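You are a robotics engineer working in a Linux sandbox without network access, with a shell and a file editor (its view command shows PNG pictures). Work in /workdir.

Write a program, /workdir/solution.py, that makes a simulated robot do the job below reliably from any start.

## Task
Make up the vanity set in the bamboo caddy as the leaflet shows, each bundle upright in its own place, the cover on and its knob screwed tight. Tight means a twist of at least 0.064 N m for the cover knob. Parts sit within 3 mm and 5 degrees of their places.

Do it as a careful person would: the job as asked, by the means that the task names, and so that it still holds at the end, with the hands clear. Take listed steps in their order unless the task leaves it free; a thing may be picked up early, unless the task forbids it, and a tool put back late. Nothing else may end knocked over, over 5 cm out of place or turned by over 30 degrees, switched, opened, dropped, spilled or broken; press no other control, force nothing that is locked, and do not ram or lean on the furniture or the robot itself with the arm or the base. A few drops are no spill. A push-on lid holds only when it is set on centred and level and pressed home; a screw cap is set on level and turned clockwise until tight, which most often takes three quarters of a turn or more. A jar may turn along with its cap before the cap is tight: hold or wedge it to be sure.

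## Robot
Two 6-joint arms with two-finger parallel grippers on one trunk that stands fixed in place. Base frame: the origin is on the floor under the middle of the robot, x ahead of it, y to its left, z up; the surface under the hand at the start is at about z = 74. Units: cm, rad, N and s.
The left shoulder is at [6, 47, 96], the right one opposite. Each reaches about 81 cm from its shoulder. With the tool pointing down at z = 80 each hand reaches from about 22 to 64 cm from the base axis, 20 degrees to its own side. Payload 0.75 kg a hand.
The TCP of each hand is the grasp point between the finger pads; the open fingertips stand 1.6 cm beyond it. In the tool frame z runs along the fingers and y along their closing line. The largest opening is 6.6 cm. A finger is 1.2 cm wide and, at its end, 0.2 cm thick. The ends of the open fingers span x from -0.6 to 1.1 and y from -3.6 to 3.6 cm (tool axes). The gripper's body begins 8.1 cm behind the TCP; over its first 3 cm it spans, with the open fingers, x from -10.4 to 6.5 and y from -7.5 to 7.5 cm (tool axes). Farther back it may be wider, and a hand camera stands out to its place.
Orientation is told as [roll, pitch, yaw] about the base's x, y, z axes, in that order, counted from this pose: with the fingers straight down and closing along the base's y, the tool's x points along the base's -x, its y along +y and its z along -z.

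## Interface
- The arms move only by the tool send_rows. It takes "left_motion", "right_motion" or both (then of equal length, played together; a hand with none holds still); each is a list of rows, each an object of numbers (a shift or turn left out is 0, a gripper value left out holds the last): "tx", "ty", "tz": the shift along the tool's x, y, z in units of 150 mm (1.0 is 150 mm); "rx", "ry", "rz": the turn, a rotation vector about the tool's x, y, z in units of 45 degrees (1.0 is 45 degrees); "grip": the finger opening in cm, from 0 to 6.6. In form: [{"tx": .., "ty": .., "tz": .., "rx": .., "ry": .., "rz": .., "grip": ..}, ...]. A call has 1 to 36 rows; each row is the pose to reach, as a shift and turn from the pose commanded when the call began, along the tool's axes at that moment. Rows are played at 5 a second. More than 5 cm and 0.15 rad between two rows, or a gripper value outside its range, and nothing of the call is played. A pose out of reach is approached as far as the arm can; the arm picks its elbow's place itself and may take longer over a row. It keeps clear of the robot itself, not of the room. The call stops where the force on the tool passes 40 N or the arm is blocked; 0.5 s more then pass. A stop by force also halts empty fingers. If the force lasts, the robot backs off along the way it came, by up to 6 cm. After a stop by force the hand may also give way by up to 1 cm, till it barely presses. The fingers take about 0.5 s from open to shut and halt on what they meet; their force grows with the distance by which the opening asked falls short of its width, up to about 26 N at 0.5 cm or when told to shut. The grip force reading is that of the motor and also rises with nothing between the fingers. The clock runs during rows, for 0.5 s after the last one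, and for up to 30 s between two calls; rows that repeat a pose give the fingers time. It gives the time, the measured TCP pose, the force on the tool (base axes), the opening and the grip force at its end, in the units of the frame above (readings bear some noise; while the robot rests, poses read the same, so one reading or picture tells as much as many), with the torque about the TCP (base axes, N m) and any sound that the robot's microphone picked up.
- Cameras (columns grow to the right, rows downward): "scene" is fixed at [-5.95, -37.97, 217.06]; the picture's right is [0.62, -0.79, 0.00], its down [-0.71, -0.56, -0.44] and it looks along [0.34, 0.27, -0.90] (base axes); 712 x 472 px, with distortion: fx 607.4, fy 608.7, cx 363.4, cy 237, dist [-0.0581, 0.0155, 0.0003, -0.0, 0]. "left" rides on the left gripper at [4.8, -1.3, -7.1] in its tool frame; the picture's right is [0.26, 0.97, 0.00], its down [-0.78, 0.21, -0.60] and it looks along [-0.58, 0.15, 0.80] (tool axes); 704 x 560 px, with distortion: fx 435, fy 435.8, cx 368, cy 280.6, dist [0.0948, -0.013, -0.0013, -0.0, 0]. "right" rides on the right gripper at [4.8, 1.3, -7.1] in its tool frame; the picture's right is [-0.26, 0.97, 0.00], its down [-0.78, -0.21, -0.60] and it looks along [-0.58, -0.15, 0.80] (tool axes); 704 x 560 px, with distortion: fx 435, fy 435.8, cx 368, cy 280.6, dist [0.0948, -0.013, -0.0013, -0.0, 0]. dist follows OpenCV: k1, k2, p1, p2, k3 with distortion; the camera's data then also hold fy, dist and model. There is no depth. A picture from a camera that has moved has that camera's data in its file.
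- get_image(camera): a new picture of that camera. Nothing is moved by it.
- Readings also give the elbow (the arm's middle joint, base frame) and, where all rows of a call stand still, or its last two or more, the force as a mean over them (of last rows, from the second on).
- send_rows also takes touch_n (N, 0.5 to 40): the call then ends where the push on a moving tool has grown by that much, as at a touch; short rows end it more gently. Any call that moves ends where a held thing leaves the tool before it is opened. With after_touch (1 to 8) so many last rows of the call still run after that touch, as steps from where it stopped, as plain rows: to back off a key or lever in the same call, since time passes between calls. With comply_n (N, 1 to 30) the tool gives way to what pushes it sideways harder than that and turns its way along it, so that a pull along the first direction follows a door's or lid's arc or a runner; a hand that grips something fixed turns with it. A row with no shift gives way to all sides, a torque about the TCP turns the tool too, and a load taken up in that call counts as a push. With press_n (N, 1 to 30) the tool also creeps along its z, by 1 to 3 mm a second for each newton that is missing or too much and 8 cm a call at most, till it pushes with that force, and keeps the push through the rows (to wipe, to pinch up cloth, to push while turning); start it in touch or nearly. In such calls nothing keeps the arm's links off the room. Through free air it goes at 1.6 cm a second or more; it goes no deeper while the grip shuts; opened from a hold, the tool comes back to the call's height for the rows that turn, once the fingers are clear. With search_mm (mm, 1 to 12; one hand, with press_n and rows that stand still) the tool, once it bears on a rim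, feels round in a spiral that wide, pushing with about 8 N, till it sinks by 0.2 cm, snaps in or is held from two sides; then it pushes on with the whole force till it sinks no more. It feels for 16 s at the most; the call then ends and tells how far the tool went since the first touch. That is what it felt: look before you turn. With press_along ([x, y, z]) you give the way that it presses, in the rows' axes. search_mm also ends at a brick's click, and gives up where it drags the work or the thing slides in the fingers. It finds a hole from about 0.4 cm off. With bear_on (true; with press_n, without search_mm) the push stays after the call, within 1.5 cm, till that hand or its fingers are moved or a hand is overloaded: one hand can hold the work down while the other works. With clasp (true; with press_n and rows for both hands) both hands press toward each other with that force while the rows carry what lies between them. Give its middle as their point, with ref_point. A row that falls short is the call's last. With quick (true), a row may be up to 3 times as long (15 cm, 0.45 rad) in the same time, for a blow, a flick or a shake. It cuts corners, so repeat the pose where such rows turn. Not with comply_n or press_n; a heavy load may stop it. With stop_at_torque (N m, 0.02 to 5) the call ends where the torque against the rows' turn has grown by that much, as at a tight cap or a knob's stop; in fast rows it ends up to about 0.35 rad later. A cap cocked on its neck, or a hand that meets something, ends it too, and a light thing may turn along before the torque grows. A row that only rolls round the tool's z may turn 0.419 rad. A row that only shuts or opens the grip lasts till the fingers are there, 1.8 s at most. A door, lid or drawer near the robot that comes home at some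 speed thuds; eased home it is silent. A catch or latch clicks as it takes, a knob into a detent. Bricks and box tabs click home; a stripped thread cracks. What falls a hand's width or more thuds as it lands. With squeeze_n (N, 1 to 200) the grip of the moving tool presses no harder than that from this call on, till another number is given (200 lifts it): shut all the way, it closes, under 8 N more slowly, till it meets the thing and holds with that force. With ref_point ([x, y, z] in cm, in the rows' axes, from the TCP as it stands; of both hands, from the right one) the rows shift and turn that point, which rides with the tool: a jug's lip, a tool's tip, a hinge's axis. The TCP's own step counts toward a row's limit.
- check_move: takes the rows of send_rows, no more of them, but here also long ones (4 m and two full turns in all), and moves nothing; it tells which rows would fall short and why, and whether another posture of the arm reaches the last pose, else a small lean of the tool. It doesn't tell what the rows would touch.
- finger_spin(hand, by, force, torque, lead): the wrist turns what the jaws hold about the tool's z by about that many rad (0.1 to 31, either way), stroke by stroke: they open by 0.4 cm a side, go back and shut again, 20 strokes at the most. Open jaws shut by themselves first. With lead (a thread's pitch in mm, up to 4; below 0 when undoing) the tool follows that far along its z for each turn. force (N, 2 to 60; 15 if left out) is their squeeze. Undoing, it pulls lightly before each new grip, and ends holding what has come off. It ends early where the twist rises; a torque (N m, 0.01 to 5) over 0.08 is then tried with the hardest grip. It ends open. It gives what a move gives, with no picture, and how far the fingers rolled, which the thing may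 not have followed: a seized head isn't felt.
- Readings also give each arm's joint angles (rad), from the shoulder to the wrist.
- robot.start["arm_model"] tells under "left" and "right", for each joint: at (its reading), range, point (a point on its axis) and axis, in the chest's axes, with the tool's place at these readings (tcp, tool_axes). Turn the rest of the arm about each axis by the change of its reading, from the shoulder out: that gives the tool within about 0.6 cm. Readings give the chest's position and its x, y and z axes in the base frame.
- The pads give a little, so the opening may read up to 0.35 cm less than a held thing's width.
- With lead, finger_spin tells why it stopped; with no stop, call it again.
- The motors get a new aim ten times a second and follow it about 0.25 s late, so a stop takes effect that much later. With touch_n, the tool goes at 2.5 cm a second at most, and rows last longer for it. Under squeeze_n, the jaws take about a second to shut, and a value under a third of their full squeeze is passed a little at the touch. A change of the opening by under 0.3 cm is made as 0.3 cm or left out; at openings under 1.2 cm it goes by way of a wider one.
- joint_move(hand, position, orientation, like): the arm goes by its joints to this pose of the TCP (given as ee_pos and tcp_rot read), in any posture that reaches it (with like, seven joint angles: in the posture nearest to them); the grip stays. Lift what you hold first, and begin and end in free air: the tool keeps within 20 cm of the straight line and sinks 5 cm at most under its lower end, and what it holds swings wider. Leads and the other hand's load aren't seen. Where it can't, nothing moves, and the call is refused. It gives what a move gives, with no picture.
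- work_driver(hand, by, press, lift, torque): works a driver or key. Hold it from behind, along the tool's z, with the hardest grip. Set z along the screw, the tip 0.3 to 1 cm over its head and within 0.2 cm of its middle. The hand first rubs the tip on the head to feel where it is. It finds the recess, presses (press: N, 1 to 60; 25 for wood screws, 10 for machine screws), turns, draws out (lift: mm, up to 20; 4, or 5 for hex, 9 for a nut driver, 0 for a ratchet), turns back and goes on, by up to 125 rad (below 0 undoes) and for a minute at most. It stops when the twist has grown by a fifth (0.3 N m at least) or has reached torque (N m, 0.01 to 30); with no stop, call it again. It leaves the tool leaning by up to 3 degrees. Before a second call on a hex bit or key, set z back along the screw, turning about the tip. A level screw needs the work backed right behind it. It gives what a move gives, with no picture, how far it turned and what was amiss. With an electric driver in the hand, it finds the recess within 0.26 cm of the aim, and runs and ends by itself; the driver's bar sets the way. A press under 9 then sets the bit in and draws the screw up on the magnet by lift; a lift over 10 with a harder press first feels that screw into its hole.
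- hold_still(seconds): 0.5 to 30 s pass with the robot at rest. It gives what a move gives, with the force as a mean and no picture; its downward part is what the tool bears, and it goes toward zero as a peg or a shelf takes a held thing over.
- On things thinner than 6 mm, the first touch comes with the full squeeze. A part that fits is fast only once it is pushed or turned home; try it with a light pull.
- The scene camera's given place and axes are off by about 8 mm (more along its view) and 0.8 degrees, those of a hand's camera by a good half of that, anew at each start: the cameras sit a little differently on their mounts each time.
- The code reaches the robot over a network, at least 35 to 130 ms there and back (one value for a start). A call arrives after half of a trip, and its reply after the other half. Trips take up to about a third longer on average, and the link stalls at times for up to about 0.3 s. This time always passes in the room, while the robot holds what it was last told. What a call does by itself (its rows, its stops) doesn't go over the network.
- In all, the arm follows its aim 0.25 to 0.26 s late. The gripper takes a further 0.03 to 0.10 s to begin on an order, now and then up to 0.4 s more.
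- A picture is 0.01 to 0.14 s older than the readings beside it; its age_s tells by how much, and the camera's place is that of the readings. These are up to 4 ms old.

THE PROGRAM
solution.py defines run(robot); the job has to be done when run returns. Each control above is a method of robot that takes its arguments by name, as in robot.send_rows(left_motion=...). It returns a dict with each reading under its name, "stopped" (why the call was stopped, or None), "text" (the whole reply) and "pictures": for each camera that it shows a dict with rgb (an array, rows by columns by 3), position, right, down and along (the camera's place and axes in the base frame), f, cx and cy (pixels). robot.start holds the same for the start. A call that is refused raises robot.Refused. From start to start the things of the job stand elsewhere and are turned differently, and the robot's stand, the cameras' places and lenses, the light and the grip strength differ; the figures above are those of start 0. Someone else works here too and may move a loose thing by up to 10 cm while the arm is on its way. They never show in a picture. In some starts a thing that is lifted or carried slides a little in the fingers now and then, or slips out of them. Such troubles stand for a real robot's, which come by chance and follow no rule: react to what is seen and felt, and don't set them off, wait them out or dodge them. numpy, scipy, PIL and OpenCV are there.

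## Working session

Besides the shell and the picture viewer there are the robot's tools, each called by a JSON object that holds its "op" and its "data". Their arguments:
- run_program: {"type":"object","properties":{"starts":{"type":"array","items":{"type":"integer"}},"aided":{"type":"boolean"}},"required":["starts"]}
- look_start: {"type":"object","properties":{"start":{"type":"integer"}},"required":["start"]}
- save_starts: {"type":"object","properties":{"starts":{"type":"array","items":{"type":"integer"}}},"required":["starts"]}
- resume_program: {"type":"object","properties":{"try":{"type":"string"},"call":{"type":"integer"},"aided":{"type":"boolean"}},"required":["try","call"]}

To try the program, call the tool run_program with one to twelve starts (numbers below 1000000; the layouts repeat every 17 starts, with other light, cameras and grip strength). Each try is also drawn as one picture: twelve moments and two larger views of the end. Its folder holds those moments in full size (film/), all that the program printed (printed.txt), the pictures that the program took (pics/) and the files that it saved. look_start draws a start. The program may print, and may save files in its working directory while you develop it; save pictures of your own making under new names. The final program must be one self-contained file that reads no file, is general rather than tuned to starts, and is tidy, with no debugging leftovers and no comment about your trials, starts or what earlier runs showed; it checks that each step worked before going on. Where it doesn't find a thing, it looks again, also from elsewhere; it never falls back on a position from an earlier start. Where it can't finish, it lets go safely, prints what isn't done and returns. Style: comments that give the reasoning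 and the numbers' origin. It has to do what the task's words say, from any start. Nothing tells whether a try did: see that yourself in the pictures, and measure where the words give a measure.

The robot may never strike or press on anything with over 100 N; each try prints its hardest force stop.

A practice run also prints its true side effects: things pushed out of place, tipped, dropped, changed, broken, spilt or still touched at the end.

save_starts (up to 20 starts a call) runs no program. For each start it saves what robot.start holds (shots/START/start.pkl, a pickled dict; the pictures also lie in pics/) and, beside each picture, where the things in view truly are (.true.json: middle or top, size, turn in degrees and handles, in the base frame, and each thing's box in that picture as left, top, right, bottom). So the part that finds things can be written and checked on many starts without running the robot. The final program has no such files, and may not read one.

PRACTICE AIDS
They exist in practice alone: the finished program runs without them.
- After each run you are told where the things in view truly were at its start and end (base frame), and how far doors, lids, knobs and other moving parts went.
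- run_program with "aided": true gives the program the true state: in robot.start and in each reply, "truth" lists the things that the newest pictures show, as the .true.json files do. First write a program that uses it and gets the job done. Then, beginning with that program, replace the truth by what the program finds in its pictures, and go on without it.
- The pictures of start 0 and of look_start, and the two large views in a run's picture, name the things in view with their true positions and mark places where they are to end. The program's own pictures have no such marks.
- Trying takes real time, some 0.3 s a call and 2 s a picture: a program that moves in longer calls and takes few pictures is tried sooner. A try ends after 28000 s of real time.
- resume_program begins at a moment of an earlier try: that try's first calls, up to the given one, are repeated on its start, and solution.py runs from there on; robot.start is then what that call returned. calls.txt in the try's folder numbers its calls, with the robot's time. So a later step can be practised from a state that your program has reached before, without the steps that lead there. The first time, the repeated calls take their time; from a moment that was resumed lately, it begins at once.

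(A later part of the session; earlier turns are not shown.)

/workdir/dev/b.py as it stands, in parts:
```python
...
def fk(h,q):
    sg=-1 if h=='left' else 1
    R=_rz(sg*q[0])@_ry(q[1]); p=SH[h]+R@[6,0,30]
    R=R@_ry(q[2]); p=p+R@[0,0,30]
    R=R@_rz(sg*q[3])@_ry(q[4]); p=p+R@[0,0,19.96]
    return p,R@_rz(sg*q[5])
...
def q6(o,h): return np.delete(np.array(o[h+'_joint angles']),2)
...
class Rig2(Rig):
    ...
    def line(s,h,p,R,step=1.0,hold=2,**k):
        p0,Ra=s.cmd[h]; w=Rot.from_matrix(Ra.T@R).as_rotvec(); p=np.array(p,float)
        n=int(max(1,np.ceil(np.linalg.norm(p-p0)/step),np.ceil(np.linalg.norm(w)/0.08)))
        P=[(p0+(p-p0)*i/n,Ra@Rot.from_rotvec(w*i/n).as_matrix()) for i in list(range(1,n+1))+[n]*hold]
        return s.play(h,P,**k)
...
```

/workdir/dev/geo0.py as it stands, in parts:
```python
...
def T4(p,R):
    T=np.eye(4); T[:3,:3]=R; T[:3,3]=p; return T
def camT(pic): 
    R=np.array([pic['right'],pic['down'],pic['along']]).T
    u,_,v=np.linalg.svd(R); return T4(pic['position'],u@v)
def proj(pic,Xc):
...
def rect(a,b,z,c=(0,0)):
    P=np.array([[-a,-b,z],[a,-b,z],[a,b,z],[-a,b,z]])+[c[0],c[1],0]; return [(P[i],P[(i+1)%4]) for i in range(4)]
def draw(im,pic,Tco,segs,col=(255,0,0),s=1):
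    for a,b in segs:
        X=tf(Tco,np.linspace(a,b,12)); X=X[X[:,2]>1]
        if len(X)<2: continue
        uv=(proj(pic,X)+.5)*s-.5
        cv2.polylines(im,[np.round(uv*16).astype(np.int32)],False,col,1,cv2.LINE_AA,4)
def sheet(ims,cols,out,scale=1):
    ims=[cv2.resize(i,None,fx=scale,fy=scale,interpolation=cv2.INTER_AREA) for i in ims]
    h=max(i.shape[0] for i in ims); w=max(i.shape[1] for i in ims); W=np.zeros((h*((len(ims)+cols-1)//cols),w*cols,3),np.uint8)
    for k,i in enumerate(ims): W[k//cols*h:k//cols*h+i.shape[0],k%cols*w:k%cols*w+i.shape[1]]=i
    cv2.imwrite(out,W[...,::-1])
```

View /tmp/a.png

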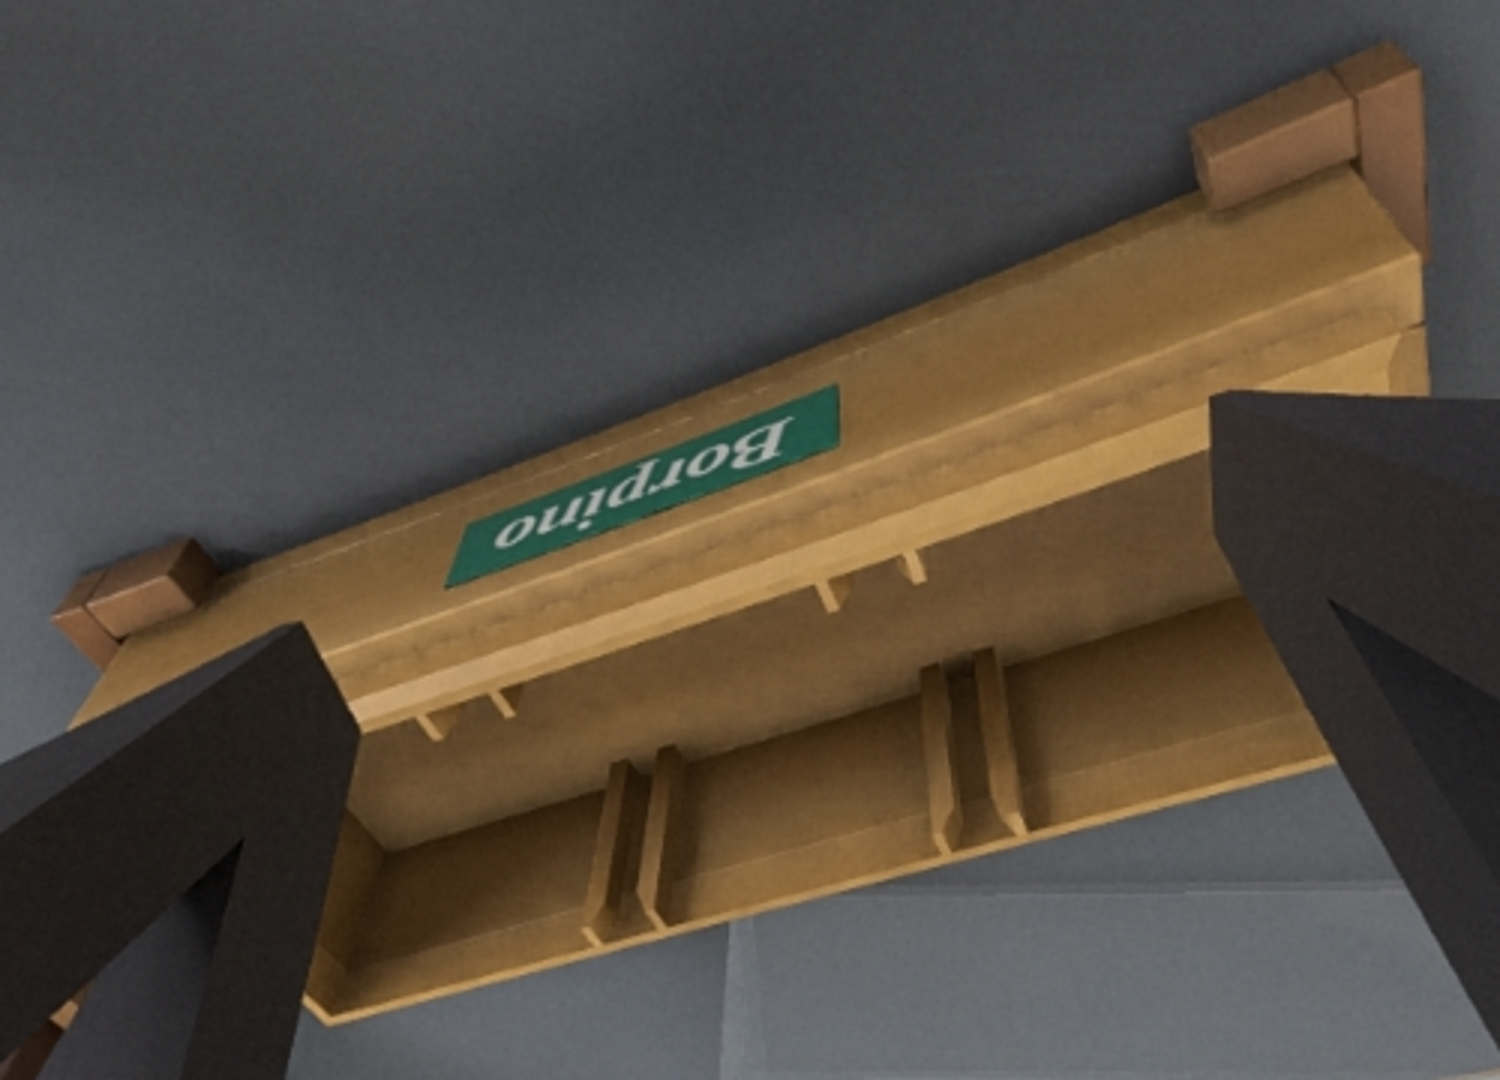

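```bash
cd /workdir && cat >> dev/geo0.py <<'EOF'
import json
def truth(st,name):
    return [t for t in json.load(open(f'/workdir/shots/{st%17}/pics/000_scene.true.json'))['things'] if name in t['name']]
def caddyT(st):
    c=truth(st,'caddy')[0]
    return T4([*c['centre'][:2],74.9],Rot.from_euler('z',c['yaw'],degrees=True).as_matrix())
EOF
cat > /tmp/an.py <<'EOF'
import sys; sys.path.insert(0,'/workdir/dev')
from geo0 import *
ims=[]
for st in (3,4,7):
    S=pickle.load(open(f'/workdir/runs/004_start{st}/shots.pkl','rb'))
    print([ (t['name']) for t in S[0]['reply']['truth']],[ (t['name']) for t in S[5]['reply']['truth']])
    To=caddyT(st)
    for i in (2,9,35,44):
        s=S[i]; pic=s['reply']['pictures'][s['cam']]; im=pic['rgb'].copy()
        draw(im,pic,np.linalg.inv(camT(pic))@To,rect(8.1,2.9,0)+rect(7.6,2.3,4)+rect(28,15,0,(0,1)))
        ims.append(im)
    for i in (2,35):
        s=S[i]; h=s['cam']; pic=s['reply']['pictures'][h]; o=s['last']
        M=np.linalg.inv(T4(*fk(h,q6(o,h))))@camT(pic); print(h,M[:3,3],M[:3,:3].T.ravel(),pic['f'],pic['fy'],pic['cx'],pic['cy'],pic['dist'])
sheet(ims,4,'/tmp/a1.png',0.55)
EOF
python3 /tmp/an.py
```

```text
['divider', 'divider', 'pink swab bundle', 'blue banded pad stack', 'black swab bundle', 'clear cover', 'cover knob'] ['divider', 'divider', 'pink swab bundle', 'blue banded pad stack', 'black swab bundle', 'clear cover', 'cover knob', 'bamboo caddy', 'vanity set kitting board', 'vanity set leaflet']
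left [ 4.703 -1.224 -7.001] [ 0.258  0.966 -0.    -0.775  0.207 -0.597 -0.577  0.155  0.802] 435.0 435.8 368.0 280.6 [ 0.095 -0.013 -0.001 -0.     0.   ]
right [ 4.835  1.226 -7.178] [-0.257  0.966 -0.001 -0.776 -0.207 -0.596 -0.577 -0.152  0.803] 435.0 435.8 368.0 280.6 [ 0.095 -0.013 -0.001 -0.     0.   ]
['divider', 'divider', 'pink swab bundle', 'blue banded pad stack', 'black swab bundle', 'clear cover', 'cover knob'] ['divider', 'divider', 'pink swab bundle', 'blue banded pad stack', 'black swab bundle', 'clear cover', 'cover knob', 'bamboo caddy', 'vanity set kitting board', 'vanity set leaflet']
left [ 4.687 -1.282 -7.035] [ 0.255  0.967 -0.001 -0.776  0.204 -0.597 -0.577  0.153  0.803] 435.0 435.8 368.0 280.6 [ 0.095 -0.013 -0.001 -0.     0.   ]
right [ 4.809  1.228 -7.214] [-0.257  0.966 -0.002 -0.775 -0.208 -0.596 -0.577 -0.152  0.803] 435.0 435.8 368.0 280.6 [ 0.095 -0.013 -0.001 -0.     0.   ]
['divider', 'divider', 'pink swab bundle', 'blue banded pad stack', 'black swab bundle', 'clear cover', 'cover knob'] ['divider', 'divider', 'pink swab bundle', 'blue banded pad stack', 'black swab bundle', 'clear cover', 'cover knob', 'bamboo caddy', 'vanity set kitting board', 'vanity set leaflet']
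left [ 4.731 -1.223 -7.014] [ 0.257  0.966 -0.002 -0.775  0.205 -0.598 -0.578  0.155  0.801] 435.0 435.8 368.0 280.6 [ 0.095 -0.013 -0.001 -0.     0.   ]
right [ 4.862  1.183 -7.138] [-0.258  0.966  0.001 -0.775 -0.207 -0.597 -0.577 -0.155  0.802] 435.0 435.8 368.0 280.6 [ 0.095 -0.013 -0.001 -0.     0.   ]
```

View /tmp/a1.png

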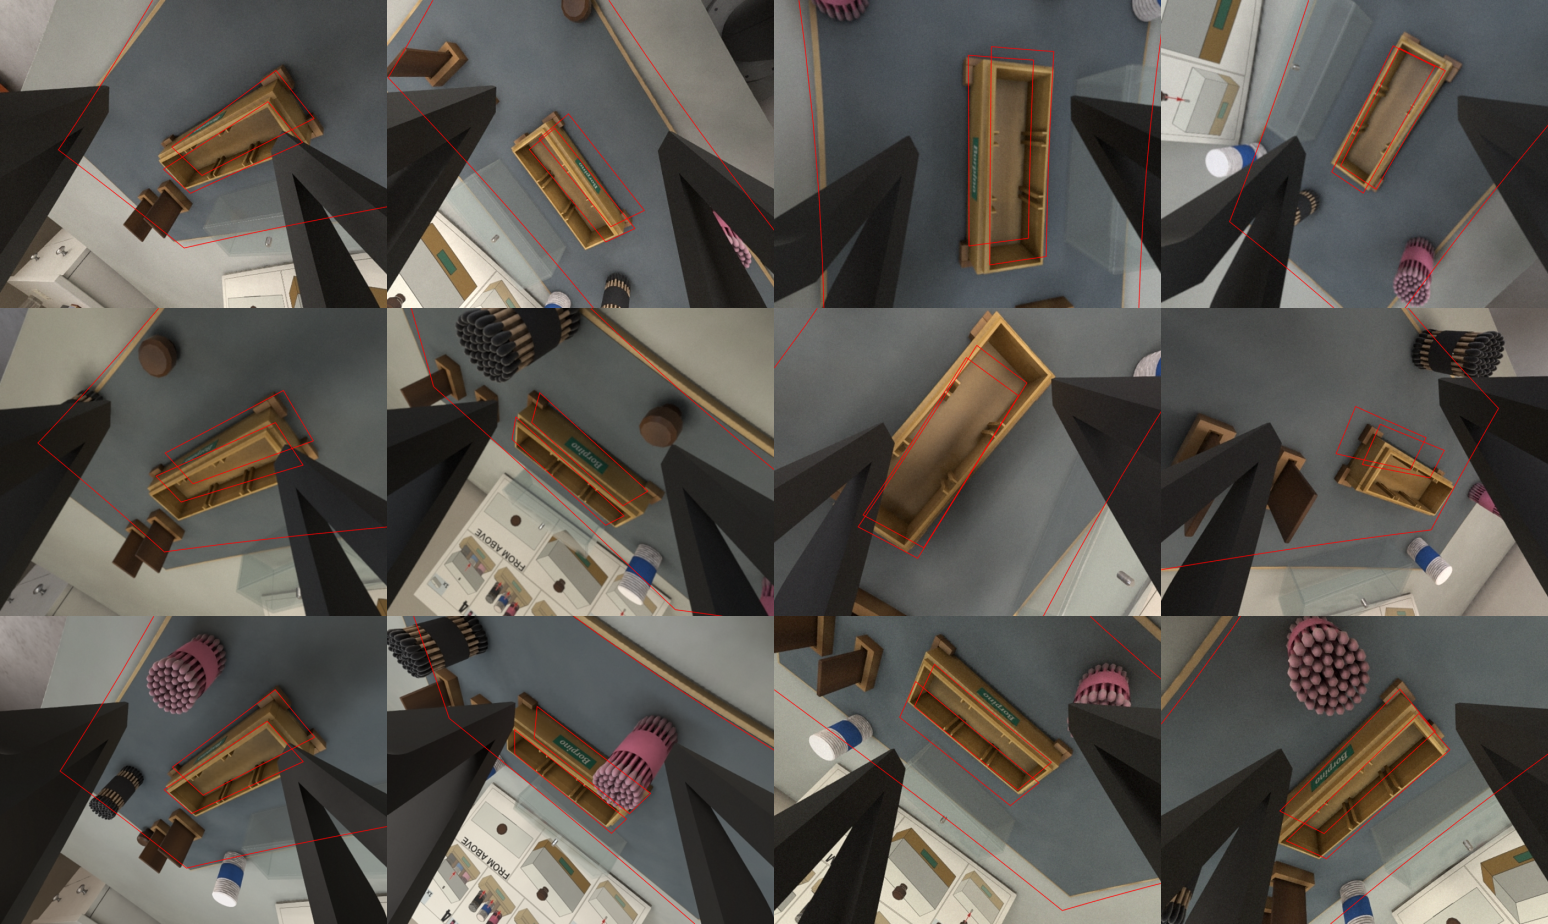

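```bash
cd /workdir && cat > /tmp/an.py <<'EOF'
import sys; sys.path.insert(0,'/workdir/dev')
from geo0 import *
ims=[]
S=pickle.load(open(f'/workdir/runs/004_start3/shots.pkl','rb'))
for s in S:
    if s['tag']=='grip' and s['cam']=='right':
        im=s['reply']['pictures']['right']['rgb']; print(s['last']['right_finger_gap'],s['last']['right_gripper_force'])
        im=(255*(im/255.)**0.55).astype(np.uint8).copy()
        for x in range(0,704,100): cv2.line(im,(x,0),(x,560),(255,255,0),1)
        for y in range(0,560,100): cv2.line(im,(0,y),(704,y),(255,255,0),1)
        ims.append(im)
sheet([ims[i] for i in (0,3,4,6)],2,'/tmp/a1.png',1)
EOF
python3 /tmp/an.py
```

```text
6.6 0.0
5.8 0.0
4.6 0.0
3.61 0.0
2.69 0.1
1.5 0.1
0.39 0.1
```

View /tmp/a1.png

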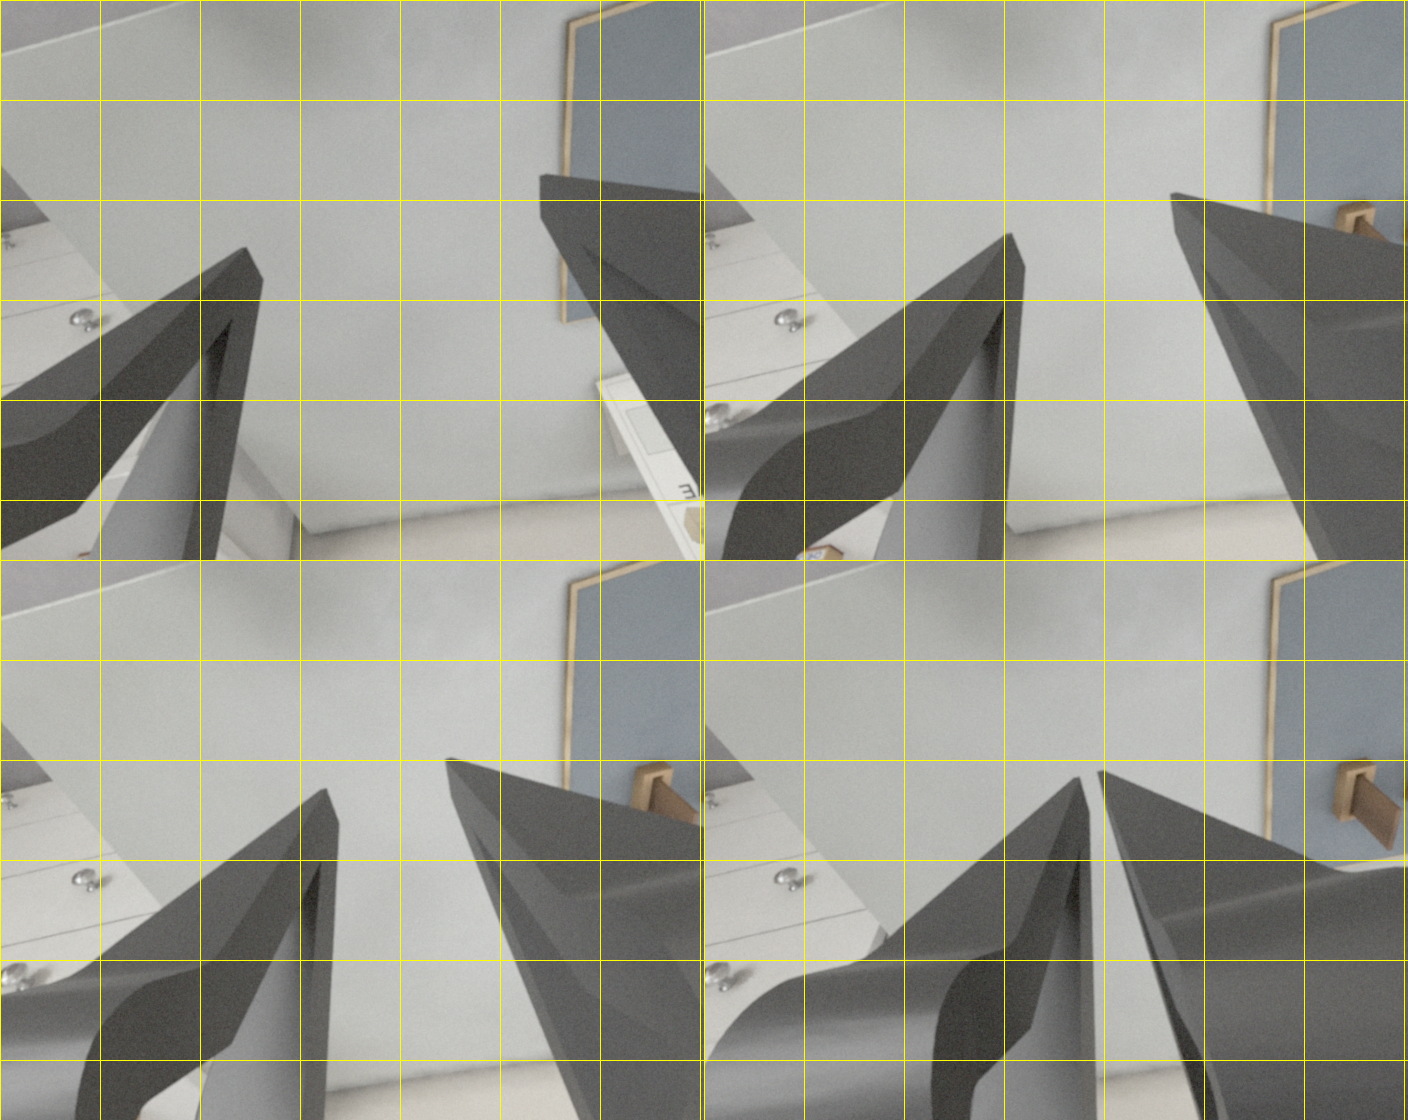

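```bash
mkdir -p /workdir/src && cd /workdir && cat > src/10_geometry.py <<'EOF'
import cv2
import numpy as np
from scipy.optimize import minimize
from scipy.spatial import ConvexHull
from scipy.spatial.transform import Rotation

# ---------------------------------------------------------------------------
# Poses. A pose is a 4x4 matrix; a twist is (shift in cm, rotation vector).
# ---------------------------------------------------------------------------

UP = np.array([0.0, 0.0, 1.0])


def unit(v):
    v = np.asarray(v, float)
    return v / np.maximum(np.linalg.norm(v, axis=-1, keepdims=True), 1e-12)


def turn(vector):
    return cv2.Rodrigues(np.array(vector, float))[0]


def turn_of(matrix):
    return Rotation.from_matrix(matrix).as_rotvec()


def about_y(angle):
    c, s = np.cos(angle), np.sin(angle)
    return np.array([[c, 0, s], [0, 1, 0], [-s, 0, c]])


def about_z(angle):
    c, s = np.cos(angle), np.sin(angle)
    return np.array([[c, -s, 0], [s, c, 0], [0, 0, 1]])


def swing(start, end):
    """The smallest rotation that takes one direction to another."""
    start, end = unit(start), unit(end)
    return turn(unit(np.cross(start, end)) * np.arccos(np.clip(start @ end, -1, 1)))


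def pose(position=(0, 0, 0), axes=np.eye(3)):
    result = np.eye(4)
    result[:3, :3], result[:3, 3] = axes, position
    return result


def inverse(a):
    return pose(-a[:3, :3].T @ a[:3, 3], a[:3, :3].T)


def carry(a, points):
    return np.asarray(points) @ a[:3, :3].T + a[:3, 3]


def nudge(a, twist):
    """The pose a, shifted and turned along its own axes."""
    return a @ pose(twist[:3], turn(twist[3:]))


def twist_between(a, b):
    """The twist for which nudge(a, twist) is b."""
    step = inverse(a) @ b
    return np.r_[step[:3, 3], turn_of(step[:3, :3])]


def shifted(a, shift):
    """The pose a, shifted along the base's axes."""
    return pose(a[:3, 3] + shift, a[:3, :3])
EOF
cat > src/20_shapes.py <<'EOF'


# ---------------------------------------------------------------------------
# Shapes: unions of convex solids, which a ray caster can trace.
# ---------------------------------------------------------------------------

# Colours of upward faces in a hand camera's picture. Only their ratios are
# used, so exposure and colour cast drop out.
COLOURS = {
    "table": (165, 165, 158), "mat": (74, 80, 85), "beech": (165, 135, 95),
    "bamboo": (175, 132, 70), "label": (40, 125, 95), "block": (135, 92, 62),
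    "walnut": (85, 54, 38), "pink": (205, 100, 140), "pink tips": (170, 110, 135),
    "black": (42, 42, 44), "sticks": (110, 90, 70), "white": (235, 228, 232),
    "blue": (40, 85, 175), "steel": (200, 200, 205), "robot": (38, 37, 37),
    "clear": (190, 205, 208),
}
MATERIAL = {name: number for number, name in enumerate(COLOURS)}
PALETTE = np.array(list(COLOURS.values()), float)


class Solid:
    """The convex hull of some points."""

    def __init__(self, points, material, traced=True):
        self.points = np.array(points, float)
        self.material = MATERIAL[material]
        hull = ConvexHull(self.points)
        _, first, face = np.unique(hull.equations.round(5), axis=0,
                                   return_index=True, return_inverse=True)
        self.normals = hull.equations[first, :3].astype(np.float32)
        self.offsets = -hull.equations[first, 3].astype(np.float32)
        self.middle = (self.points.min(0) + self.points.max(0)) / 2
        self.radius = np.linalg.norm(self.points - self.middle, axis=1).max()
        self.edges = []
        for i, others in enumerate(hull.neighbors if traced else ()):
            for k, j in enumerate(others):
                if i < j and face[i] != face[j]:
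                    a, b = np.delete(hull.simplices[i], k)
                    self.edges.append((a, b, hull.equations[i, :3], hull.equations[j, :3]))


def box(xs, ys, zs, material, traced=True):
    return Solid([(x, y, z) for x in xs for y in ys for z in zs], material, traced)


def lathe(profile, material, sides=24):
    """A convex turned solid from (radius, height) pairs."""
    angles = np.arange(sides) * 2 * np.pi / sides
    return Solid([(r * np.cos(a), r * np.sin(a), z) for r, z in profile for a in angles], material)


class Shape:
    """Solids in one frame, with points strewn along their edges."""

    def __init__(self, solids, spacing=0.2):
        self.solids = solids
        self.corners = np.vstack([s.points for s in solids])
        rows, base = [], 0
        for solid in solids:
            for a, b, n1, n2 in solid.edges:
                length = np.linalg.norm(solid.points[a] - solid.points[b])
                # Long edges get their points more thinly, or they would outvote the rest.
                count = max(1, int(round(min(length, 3 * np.sqrt(length)) / spacing)))
                rows += [(base + a, base + b, (i + 0.5) / count, *n1, *n2, solid.material)
                         for i in range(count)]
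            base += len(solid.points)
        rows = np.array(rows).reshape(-1, 10)
        rows = rows[np.random.default_rng(0).permutation(len(rows))]
        self.ends, self.share = rows[:, :2].astype(int), rows[:, 2:3]
        start, end = self.corners[self.ends[:, 0]], self.corners[self.ends[:, 1]]
        self.points = start + (end - start) * self.share
        self.tangents = unit(end - start)
        self.faces = rows[:, 3:9].reshape(-1, 2, 3)
        self.materials = rows[:, 9].astype(int)


def trace(things, eye, rays):
    """Follow unit rays from the eye through [(shape, pose)].

    Gives, for each ray, the distance, material and normal of the first opaque
    face, the number of clear walls before it and the index of the thing hit.
    """
    count = len(rays)
    depth = np.full(count, 1e4)
    material = np.full(count, MATERIAL["table"])
    normal = np.tile(UP, (count, 1))
    owner = np.full(count, -1)
    clear = []
    for index, (shape, place) in enumerate(things):
        origin = (eye - place[:3, 3]) @ place[:3, :3]
        local = (rays @ place[:3, :3]).astype(np.float32)
        for solid in shape.solids:
            offset = solid.middle - origin
            near = np.flatnonzero(local @ offset > np.sqrt(max(offset @ offset - solid.radius ** 2, 0))
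                                  if offset @ offset > solid.radius ** 2 else np.ones(count))
            if not len(near):
                continue
            slope = local[near] @ solid.normals.T
            slope[np.abs(slope) < 1e-7] = 1e-7
            cut = (solid.offsets - solid.normals @ origin.astype(np.float32)) / slope
            entries = np.where(slope < 0, cut, -1e9)
            enter = entries.max(1)
            hit = (enter < np.where(slope > 0, cut, 1e9).min(1)) & (enter > 0)
            if solid.material == MATERIAL["clear"]:
                clear.append((near[hit], enter[hit]))
                continue
            hit &= enter < depth[near]
            which = near[hit]
            depth[which], material[which], owner[which] = enter[hit], solid.material, index
            normal[which] = solid.normals[entries[hit].argmax(1)] @ place[:3, :3].T
    layers = np.zeros(count)
    for which, enter in clear:
        layers[which] += enter < depth[which]
    return depth, material, normal, layers, owner


def shade(material, normal, layers):
    """The colour that a traced ray should show: light comes from above."""
    colour = PALETTE[material] * (0.72 + 0.28 * normal[:, 2:3])
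    through = 0.87 ** layers[:, None]
    return colour * through + PALETTE[MATERIAL["clear"]] * 0.85 * (1 - through)
EOF
cat > dev/models.py <<'EOF'
# parametrised models for fitting
P0=dict(cx=8.1,cy=2.9,sh=3.0,top=4.0,ix=7.5,iy=2.3,lx=7.8,ly=2.6,ch=3.6,tx=7.6,ty=2.4,floor=0.4,
        sx=2.55,sw=0.25,rt=0.25,ry=1.9,rz=3.4,fw=0.45,ft=0.1,rtop=4.0,
        lbx=2.0,lb0=1.1,lb1=2.5,
        ng=0.05,nt=0.6,nh=1.0,nx=6.6,ny=1.4,
        h1=15.0,h2=21.0,hv=5.0,hx=1.0,hy=2.9,hh=1.5,hsx=0.3,hsy=2.25,
        bx=28.0,by=15.0,bv=1.0,bz=-0.1,mx=27.6,my=14.6,bb=-0.9)
def board_solids(P):
    g=type('g',(),P); S=[]
    S.append(box((-g.bx,g.bx),(g.bv-g.by,g.bv+g.by),(g.bb,g.bz),'beech'))
    S.append(box((-g.mx,g.mx),(g.bv-g.my,g.bv+g.my),(g.bz-0.01,0),'mat'))
    for a in (-1,1):
        for b in (-1,1):
            S.append(box((a*(g.cx+g.ng),a*(g.cx+g.ng+g.nt)),(b*g.ny,b*(g.cy+g.ng+g.nt)),(0,g.nh),'block'))
            S.append(box((a*g.nx,a*(g.cx+g.ng)),(b*(g.cy+g.ng),b*(g.cy+g.ng+g.nt)),(0,g.nh),'block'))
    for u in (g.h1,g.h2):
        for a in (-1,1):
            S.append(box((u+a*g.hsx,u+a*g.hx),(g.hv-g.hy,g.hv+g.hy),(0,g.hh),'block'))
            S.append(box((u-g.hsx,u+g.hsx),(g.hv+a*g.hsy,g.hv+a*g.hy),(0,g.hh),'block'))
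    S.append(box((-g.ix,g.ix),(-g.iy,g.iy),(0,g.floor),'bamboo'))
    for a in (-1,1):
        S.append(box((-g.cx,g.cx),(a*g.iy,a*g.cy),(0,g.sh),'bamboo'))
        S.append(box((a*g.ix,a*g.cx),(-g.iy,g.iy),(0,g.sh),'bamboo'))
        ring=[(g.ix,g.iy,g.sh),(g.lx,g.ly,g.sh),(g.lx,g.ly,g.ch),(g.tx,g.ty,g.top),(g.ix,g.iy,g.top)]
        S.append(Solid([(b*x,a*y,z) for b in (-1,1) for x,y,z in ring],'bamboo'))
        S.append(Solid([(a*x,b*y,z) for b in (-1,1) for x,y,z in ring],'bamboo'))
        for u in (-g.sx,g.sx):
            for b in (-1,1):
                ys=(a*g.ry,a*g.iy)
                S.append(box((u+b*g.sw,u+b*(g.sw+g.rt)),ys,(g.floor,g.rz),'bamboo'))
                S.append(Solid([(u+b*x,y,z) for y in ys for x,z in ((g.sw,g.rz),(g.sw+g.rt,g.rz),(g.fw,g.rtop),(g.fw+g.ft,g.rtop))],'bamboo'))
    S.append(box((-g.lbx,g.lbx),(-g.cy-0.01,-g.cy),(g.lb0,g.lb1),'label'))
    return S
F0=dict(z=1.6,xa=0.6,xb=-0.6,t=0.2,zb=-4.0,xa2=1.5,xb2=-1.2,t2=2.4,xi2=1.2,xo2=-1.5)
def finger_solid(F,side,gap,traced=True):
    g=type('g',(),F); y=gap/2
    return Solid([(g.xa,side*y,g.z),(g.xb,side*y,g.z),(g.xa,side*(y+g.t),g.z),(g.xb,side*(y+g.t),g.z),
                  (g.xi2,side*y,g.zb),(g.xb2,side*y,g.zb),(g.xa2,side*(y+g.t2),g.zb),(g.xo2,side*(y+g.t2),g.zb)],'robot',traced)
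EOF
cat > src/30_vision.py <<'EOF'


# ---------------------------------------------------------------------------
# Fitting a shape's edges to a picture.
# ---------------------------------------------------------------------------

def sample(image, where):
    """Bilinear lookup at an array of (column, row) places."""
    flat = np.ascontiguousarray(where, np.float32).reshape(-1, 2)
    padded = np.zeros((-(-len(flat) // 1024) * 1024, 2), np.float32)  # remap limits a side's length
    padded[:len(flat)] = flat
    values = cv2.remap(image, padded.reshape(-1, 1024, 2), None, cv2.INTER_LINEAR,
                       borderMode=cv2.BORDER_REPLICATE)
    return values.reshape(len(padded), -1)[:len(flat)].reshape(*where.shape[:-1], -1)


class Picture:
    """A camera's picture with its lens."""

    def __init__(self, data):
        self.rgb = data["rgb"].astype(np.float32)
        self.size = np.array(self.rgb.shape[1::-1])
        self.focal = np.array([data["f"], data.get("fy", data["f"])])
        self.centre = np.array([data["cx"], data["cy"]])
        self.dist = np.array(data.get("dist", np.zeros(5)), float)
        axes = Rotation.from_matrix(np.array([data["right"], data["down"], data["along"]]).T)
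        self.told_pose = pose(data["position"], axes.as_matrix())
        # Added before colours are divided, so that grain in dark places stays small.
        self.floor = 0.08 * float(np.median(self.rgb)) + 3
        self.smooth = cv2.GaussianBlur(self.rgb, (0, 0), 0.7)
        self.levels = {}

    def project(self, points):
        """Pixels of points given in the camera's frame."""
        xy = points[..., :2] / np.maximum(points[..., 2:], 0.1)
        x, y = xy[..., 0], xy[..., 1]
        k1, k2, p1, p2, k3 = self.dist
        r2 = np.minimum(x * x + y * y, 2.0)
        gain = 1 + r2 * (k1 + r2 * (k2 + r2 * k3))
        bent = np.stack([x * gain + 2 * p1 * x * y + p2 * (r2 + 2 * x * x),
                         y * gain + 2 * p2 * x * y + p1 * (r2 + 2 * y * y)], -1)
        return bent * self.focal + self.centre

    def rays(self, pixels):
        """Unit rays, in the camera's frame, through pixels."""
        pixels = np.asarray(pixels, float)
        points = np.concatenate([(pixels - self.centre) / self.focal, np.ones_like(pixels[..., :1])], -1)
        for _ in range(5):
            points[..., :2] += (pixels - self.project(points)) / self.focal
        return unit(points)

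    def inside(self, pixels, margin=4):
        return ((pixels > margin) & (pixels < self.size - 1 - margin)).all(-1)

    def steps(self, blur):
        """Gradients of log colour at this blur, scaled to the height of a step."""
        if blur not in self.levels:
            log = np.log(cv2.GaussianBlur(self.rgb, (0, 0), blur) + self.floor)
            gain = np.hypot(blur, 1.0) * np.sqrt(2 * np.pi) / 8
            self.levels[blur] = [cv2.Sobel(log, cv2.CV_32F, *order, scale=gain)
                                 for order in ((1, 0), (0, 1))]
        return self.levels[blur]


class Edges:
    """The edge points of one thing that a camera should see, and the colour step across each."""

    def __init__(self, picture, camera, shape, place, others, blur=1.0, most=600):
        seen = inverse(camera) @ place
        eye = inverse(seen)[:3, 3]
        facing = (np.einsum("nij,nj->ni", shape.faces, eye - shape.points) > 0).any(1)
        points = carry(seen, shape.points)
        index = np.flatnonzero((facing | (shape.materials == MATERIAL["clear"])) & (points[:, 2] > 2)
                               & picture.inside(picture.project(points)))[:5 * most]
        points = points[index]
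        distance = np.linalg.norm(points, axis=1)
        ray = unit(points)
        across = np.cross(ray, shape.tangents[index] @ seen[:3, :3].T)
        end_on = np.linalg.norm(across, axis=1) < 0.15
        across = unit(across) * (0.7 + 0.7 * blur) / picture.focal[0]
        rays = unit(np.vstack([ray, ray - across, ray + across])) @ camera[:3, :3].T
        depth, material, normal, layers, owner = trace([(shape, place)] + others, camera[:3, 3], rays)
        colour = np.log(shade(material, normal, layers) + 8).reshape(3, -1, 3)
        depth, owner, material = depth.reshape(3, -1), owner.reshape(3, -1), material.reshape(3, -1)
        hidden = (depth[0] < distance - 0.12) | ((owner > 0) & (depth < distance)).any(0)
        step = colour[2] - colour[1]
        # Behind an edge of the same material it is shadowed, by about a third.
        alike = material[1] == material[2]
        step -= (0.35 * alike * np.clip(depth[2] - depth[1], -1, 1) * (owner[1:] == 0).any(0))[:, None]
        # Shadows make brightness less telling than hue (Fisher's weighting).
        grey = step.mean(1, keepdims=True)
        weighted = (step - grey) + grey * np.where(alike, 1.0, 0.15)[:, None]
        self.filter = unit(weighted)
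        self.height = (self.filter * step).sum(1)
        keep = np.flatnonzero(~hidden & ~end_on & (self.height > 0.07))[:most]
        self.index, self.filter, self.height = index[keep], self.filter[keep], self.height[keep]
        self.points = shape.points[self.index]
        self.pixels = picture.project(points[keep])
        along = picture.project(points[keep] + 0.01 * shape.tangents[self.index] @ seen[:3, :3].T) - self.pixels
        normals = unit(along[:, ::-1] * [1, -1])
        outward = picture.project(ray[keep] + across[keep]) - self.pixels
        self.normals = normals * np.sign((normals * outward).sum(1))[:, None]

    def __len__(self):
        return len(self.index)

    def scores(self, picture, seen, twists, blur):
        """How well the edges lie on the picture's steps, for each of many twists."""
        axes = seen[:3, :3] @ Rotation.from_rotvec(twists[:, 3:]).as_matrix()
        points = self.points @ axes.transpose(0, 2, 1) + carry(seen, twists[:, :3])[:, None]
        pixels = picture.project(points.astype(np.float32))
        gx, gy = ((sample(g, pixels) * self.filter.astype(np.float32)).sum(-1) for g in picture.steps(blur))
        nx, ny = self.normals.T
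        response = np.maximum(gx * nx + gy * ny - 0.7 * np.abs(gx * ny - gy * nx), 0)
        response /= response + 0.4 * self.height
        return np.where(picture.inside(pixels, 0), response, 0.15).mean(1)

    def locate(self, picture, reach):
        """Each edge's offset along its normal, in pixels, and how clear it is (0 to 1)."""
        offsets = np.arange(-reach - 1, reach + 1.01, 0.5)
        lines = self.pixels[:, None] + self.normals[:, None] * offsets[:, None]
        aside = 1.5 * self.normals[:, None, ::-1] * [1, -1]
        profile = sum(sample(picture.smooth, lines + k * aside) for k in (-1, 0, 1)) / 3
        profile /= profile.mean(1, keepdims=True) + picture.floor
        profile = np.einsum("nkc,nc->nk", profile, self.filter)
        slope = 3.0 * (profile[:, 2:] - profile[:, :-2]) / self.height[:, None]
        before, here, after = slope[:, :-2], slope[:, 1:-1], slope[:, 2:]
        clearness = np.where((here >= before) & (here > after), np.maximum(here, 0), 0)
        clearness /= clearness + 0.4
        offsets = offsets[2:-2]
        best = (clearness * np.exp(-0.5 * (offsets / reach) ** 2)).argmax(1)
        pick = np.arange(len(best)), best
        bend = np.minimum(before[pick] - 2 * here[pick] + after[pick], -1e-9)
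        fine = np.clip(0.5 * (before[pick] - after[pick]) / bend, -1, 1)
        return offsets[best] + 0.5 * fine, clearness[pick]

    def jacobian(self, picture, seen):
        """Pixels along each normal for a unit of each part of the thing's twist."""
        now = picture.project(carry(seen, self.points))
        moved = [picture.project(carry(nudge(seen, twist), self.points)) for twist in 1e-4 * np.eye(6)]
        return np.einsum("knc,nc->nk", np.array(moved) - now, self.normals) / 1e-4


class Fit:
    """Where a thing lies in one picture.

    spread is the covariance of the twist by which it may be off the expected
    place. The result is that twist, the information that the edges gave about
    it, and the share of the edges that were found (support).
    """

    def __init__(self, picture, camera, shape, place, others, spread, rng):
        self.twist, self.information, self.pull = np.zeros(6), np.zeros((6, 6)), np.zeros(6)
        self.support, self.count = 0.0, 0
        self.picture, self.camera, self.shape, self.place, self.others = picture, camera, shape, place, others
        self.seen = inverse(camera) @ place
        self.spread = spread + 1e-9 * np.eye(6)
        self.stiffness = np.linalg.inv(self.spread)
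        if self.search(rng):
            self.polish()

    def edges(self, blur, most):
        self.found = Edges(self.picture, self.camera, self.shape, nudge(self.place, self.twist),
                           self.others, blur, most)
        return self.found

    def blur_for(self, edges, spread):
        jacobian = edges.jacobian(self.picture, nudge(self.seen, self.twist))
        return np.sqrt(np.einsum("ni,ij,nj->n", jacobian, spread, jacobian).mean())

    def search(self, rng):
        """Draw twists, keep the best and draw again around them, ever sharper."""
        edges = self.edges(1.0, 150)
        if len(edges) < 8:
            return False
        spread, elite, blur = self.spread * 1.5, self.twist[None], None
        width = self.blur_for(edges, spread)
        for stage in range(12):
            if width < 1.0:
                break
            level = next((b for b in (8, 4, 2) if width > 2.0 * b), 1)
            if level != blur or stage == 1:
                blur, edges = level, self.edges(min(level, 3), 150)
                if len(edges) < 8:
                    return False
            count = int(np.clip(150 * width, 300, 3000)) if stage == 0 else 500
            twists = np.vstack([elite, elite[rng.integers(len(elite), size=count)]
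                                + rng.multivariate_normal(np.zeros(6), spread, count, method="eigh")])
            local = twists - self.twist
            local[:, :3] = local[:, :3] @ turn(self.twist[3:])
            score = edges.scores(self.picture, nudge(self.seen, self.twist), local, blur)
            score -= 0.003 * np.einsum("ni,ij,nj->n", twists, self.stiffness, twists)
            elite = twists[np.argsort(-score)[:12]]
            self.twist = elite[0]
            # The next draws stay wide in the directions that the picture says little about.
            jacobian = edges.jacobian(self.picture, nudge(self.seen, self.twist))
            width *= 0.55 if stage else 0.35
            spread = np.linalg.inv(2 * self.stiffness + 5 * jacobian.T @ jacobian / len(edges) / width ** 2)
        return True

    def polish(self):
        """Least squares on the edges' offsets, with outliers weighted down."""
        for reach, scale in ((4, 2.0), (3, 1.0), (2, 0.7)):
            edges = self.edges(1.0, 500)
            if len(edges) < 8:
                return
            offset, clearness = edges.locate(self.picture, reach)
            jacobian = edges.jacobian(self.picture, nudge(self.seen, self.twist))
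            # Neighbours share their errors: 60 points at most count as independent, at 0.5 px each.
            worth = min(1.0, 60 / len(edges)) / 0.5 ** 2
            change = np.zeros(6)
            for _ in range(5):
                miss = offset - jacobian @ change
                weight = worth * clearness ** 2 / (1 + (miss / scale) ** 2) ** 2
                information = jacobian.T @ (weight[:, None] * jacobian)
                pull = jacobian.T @ (weight * offset)
                change = np.linalg.solve(information + self.stiffness, pull - self.stiffness @ self.twist)
            self.information, self.pull = information, pull + information @ self.twist
            self.twist = self.twist + change
        self.offset, self.clearness = offset, clearness
        self.good = (np.abs(offset - jacobian @ change) < 1.2) & (clearness > 0.4)
        self.support, self.count = self.good.mean(), len(edges)
EOF
cat > dev/lib.py <<'EOF'
import sys,glob; sys.path.insert(0,'/workdir/dev')
from geo0 import *
for f in ['src/10_geometry.py','src/20_shapes.py','src/30_vision.py','dev/models.py']:
    exec(compile(open('/workdir/'+f).read(),f,'exec'))
TABLE=(Shape([box((-100,200),(-200,200),(70,74),'table',False)]),np.eye(4))
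def render(pic,cam,things,step=2):
    u,v=np.meshgrid(np.arange(0,pic.size[0],step)+(step-1)/2,np.arange(0,pic.size[1],step)+(step-1)/2)
    r=pic.rays(np.stack([u,v],-1).reshape(-1,2))@cam[:3,:3].T
    d,m,n,l,o=trace(things,cam[:3,3],r)
    return shade(m,n,l).reshape(*u.shape,3).clip(0,255).astype(np.uint8)
def overlay(pic,fits,s=1,gamma=0.8):
    im=cv2.resize((255*(pic.rgb/255)**gamma).astype(np.uint8),None,fx=s,fy=s,interpolation=cv2.INTER_CUBIC)
    for f in fits:
        if not f.count: continue
        for p,g in zip(f.found.pixels,f.good):
            x,y=np.round((p+.5)*s-.5).astype(int); im[y:y+(2 if s<2 else 2),x:x+2]=(0,255,0) if g else (255,0,0)
    return im
def load(run):
    return pickle.load(open(f'/workdir/runs/{run}/shots.pkl','rb'))
def adj(T):
    A=np.zeros((6,6)); R=T[:3,:3]; p=T[:3,3]; A[:3,:3]=A[3:,3:]=R
    A[:3,3:]=np.array([[0,-p[2],p[1]],[p[2],0,-p[0]],[-p[1],p[0],0]])@R; return A
EOF
cat > /tmp/an.py <<'EOF'
import sys; sys.path.insert(0,'/workdir/dev')
from lib import *
B=Shape(board_solids(P0)); print(len(B.points))
rng=np.random.default_rng(0); ims=[]
for st in (3,4,7):
    S=load(f'004_start{st}'); To=caddyT(st)
    for i in (2,9,35,44):
        s=S[i]; h=s['cam']; pic=Picture(s['reply']['pictures'][h]); tool=T4(*fk(h,q6(s['last'],h)))
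        fingers=(Shape([finger_solid(F0,a,6.0,False) for a in (-1,1)]),tool)
        A=adj(inverse(To)@tool); C=A@np.diag(np.array([.6,.6,.6,.05,.05,.05])**2)@A.T
        t=time.time(); f=Fit(pic,pic.told_pose,B,To,[TABLE,fingers],C,rng); print(time.time()-t,f.support,f.count,np.linalg.inv(A)@f.twist)
        ims.append(overlay(pic,[f]))
sheet(ims,4,'/tmp/a1.png',0.55)
EOF
python3 /tmp/an.py
```

```text
6084
0.2744252681732178 0.556 500 [-0.172 -0.135  0.233 -0.039  0.023  0.07 ]
0.2508728504180908 0.678 500 [-0.327 -0.762 -0.262  0.001 -0.022  0.073]
0.23774933815002441 0.516 500 [-1.184  0.38   0.233  0.045 -0.009  0.051]
0.23197126388549805 0.428 500 [ 0.106  0.107  0.073 -0.046  0.013  0.039]
0.2628462314605713 0.518 500 [-0.841 -0.184 -0.786  0.041 -0.054 -0.051]
0.23311352729797363 0.544 500 [-0.106 -0.551 -1.135  0.004  0.019 -0.088]
0.22245121002197266 0.444 500 [ 0.18   0.633 -1.552 -0.1    0.101  0.132]
0.2349381446838379 0.546 500 [-0.524 -0.166 -1.177 -0.079 -0.126  0.093]
0.22385954856872559 0.534 500 [-0.611  0.228  0.402 -0.013 -0.007 -0.014]
0.23209619522094727 0.574 500 [ 0.497 -0.662 -0.129  0.023  0.007 -0.009]
0.22162199020385742 0.64 500 [ 0.57  -0.139 -0.197 -0.078  0.043 -0.021]
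0.23056912422180176 0.564 500 [-0.596 -0.183 -0.929  0.005  0.066  0.034]
```

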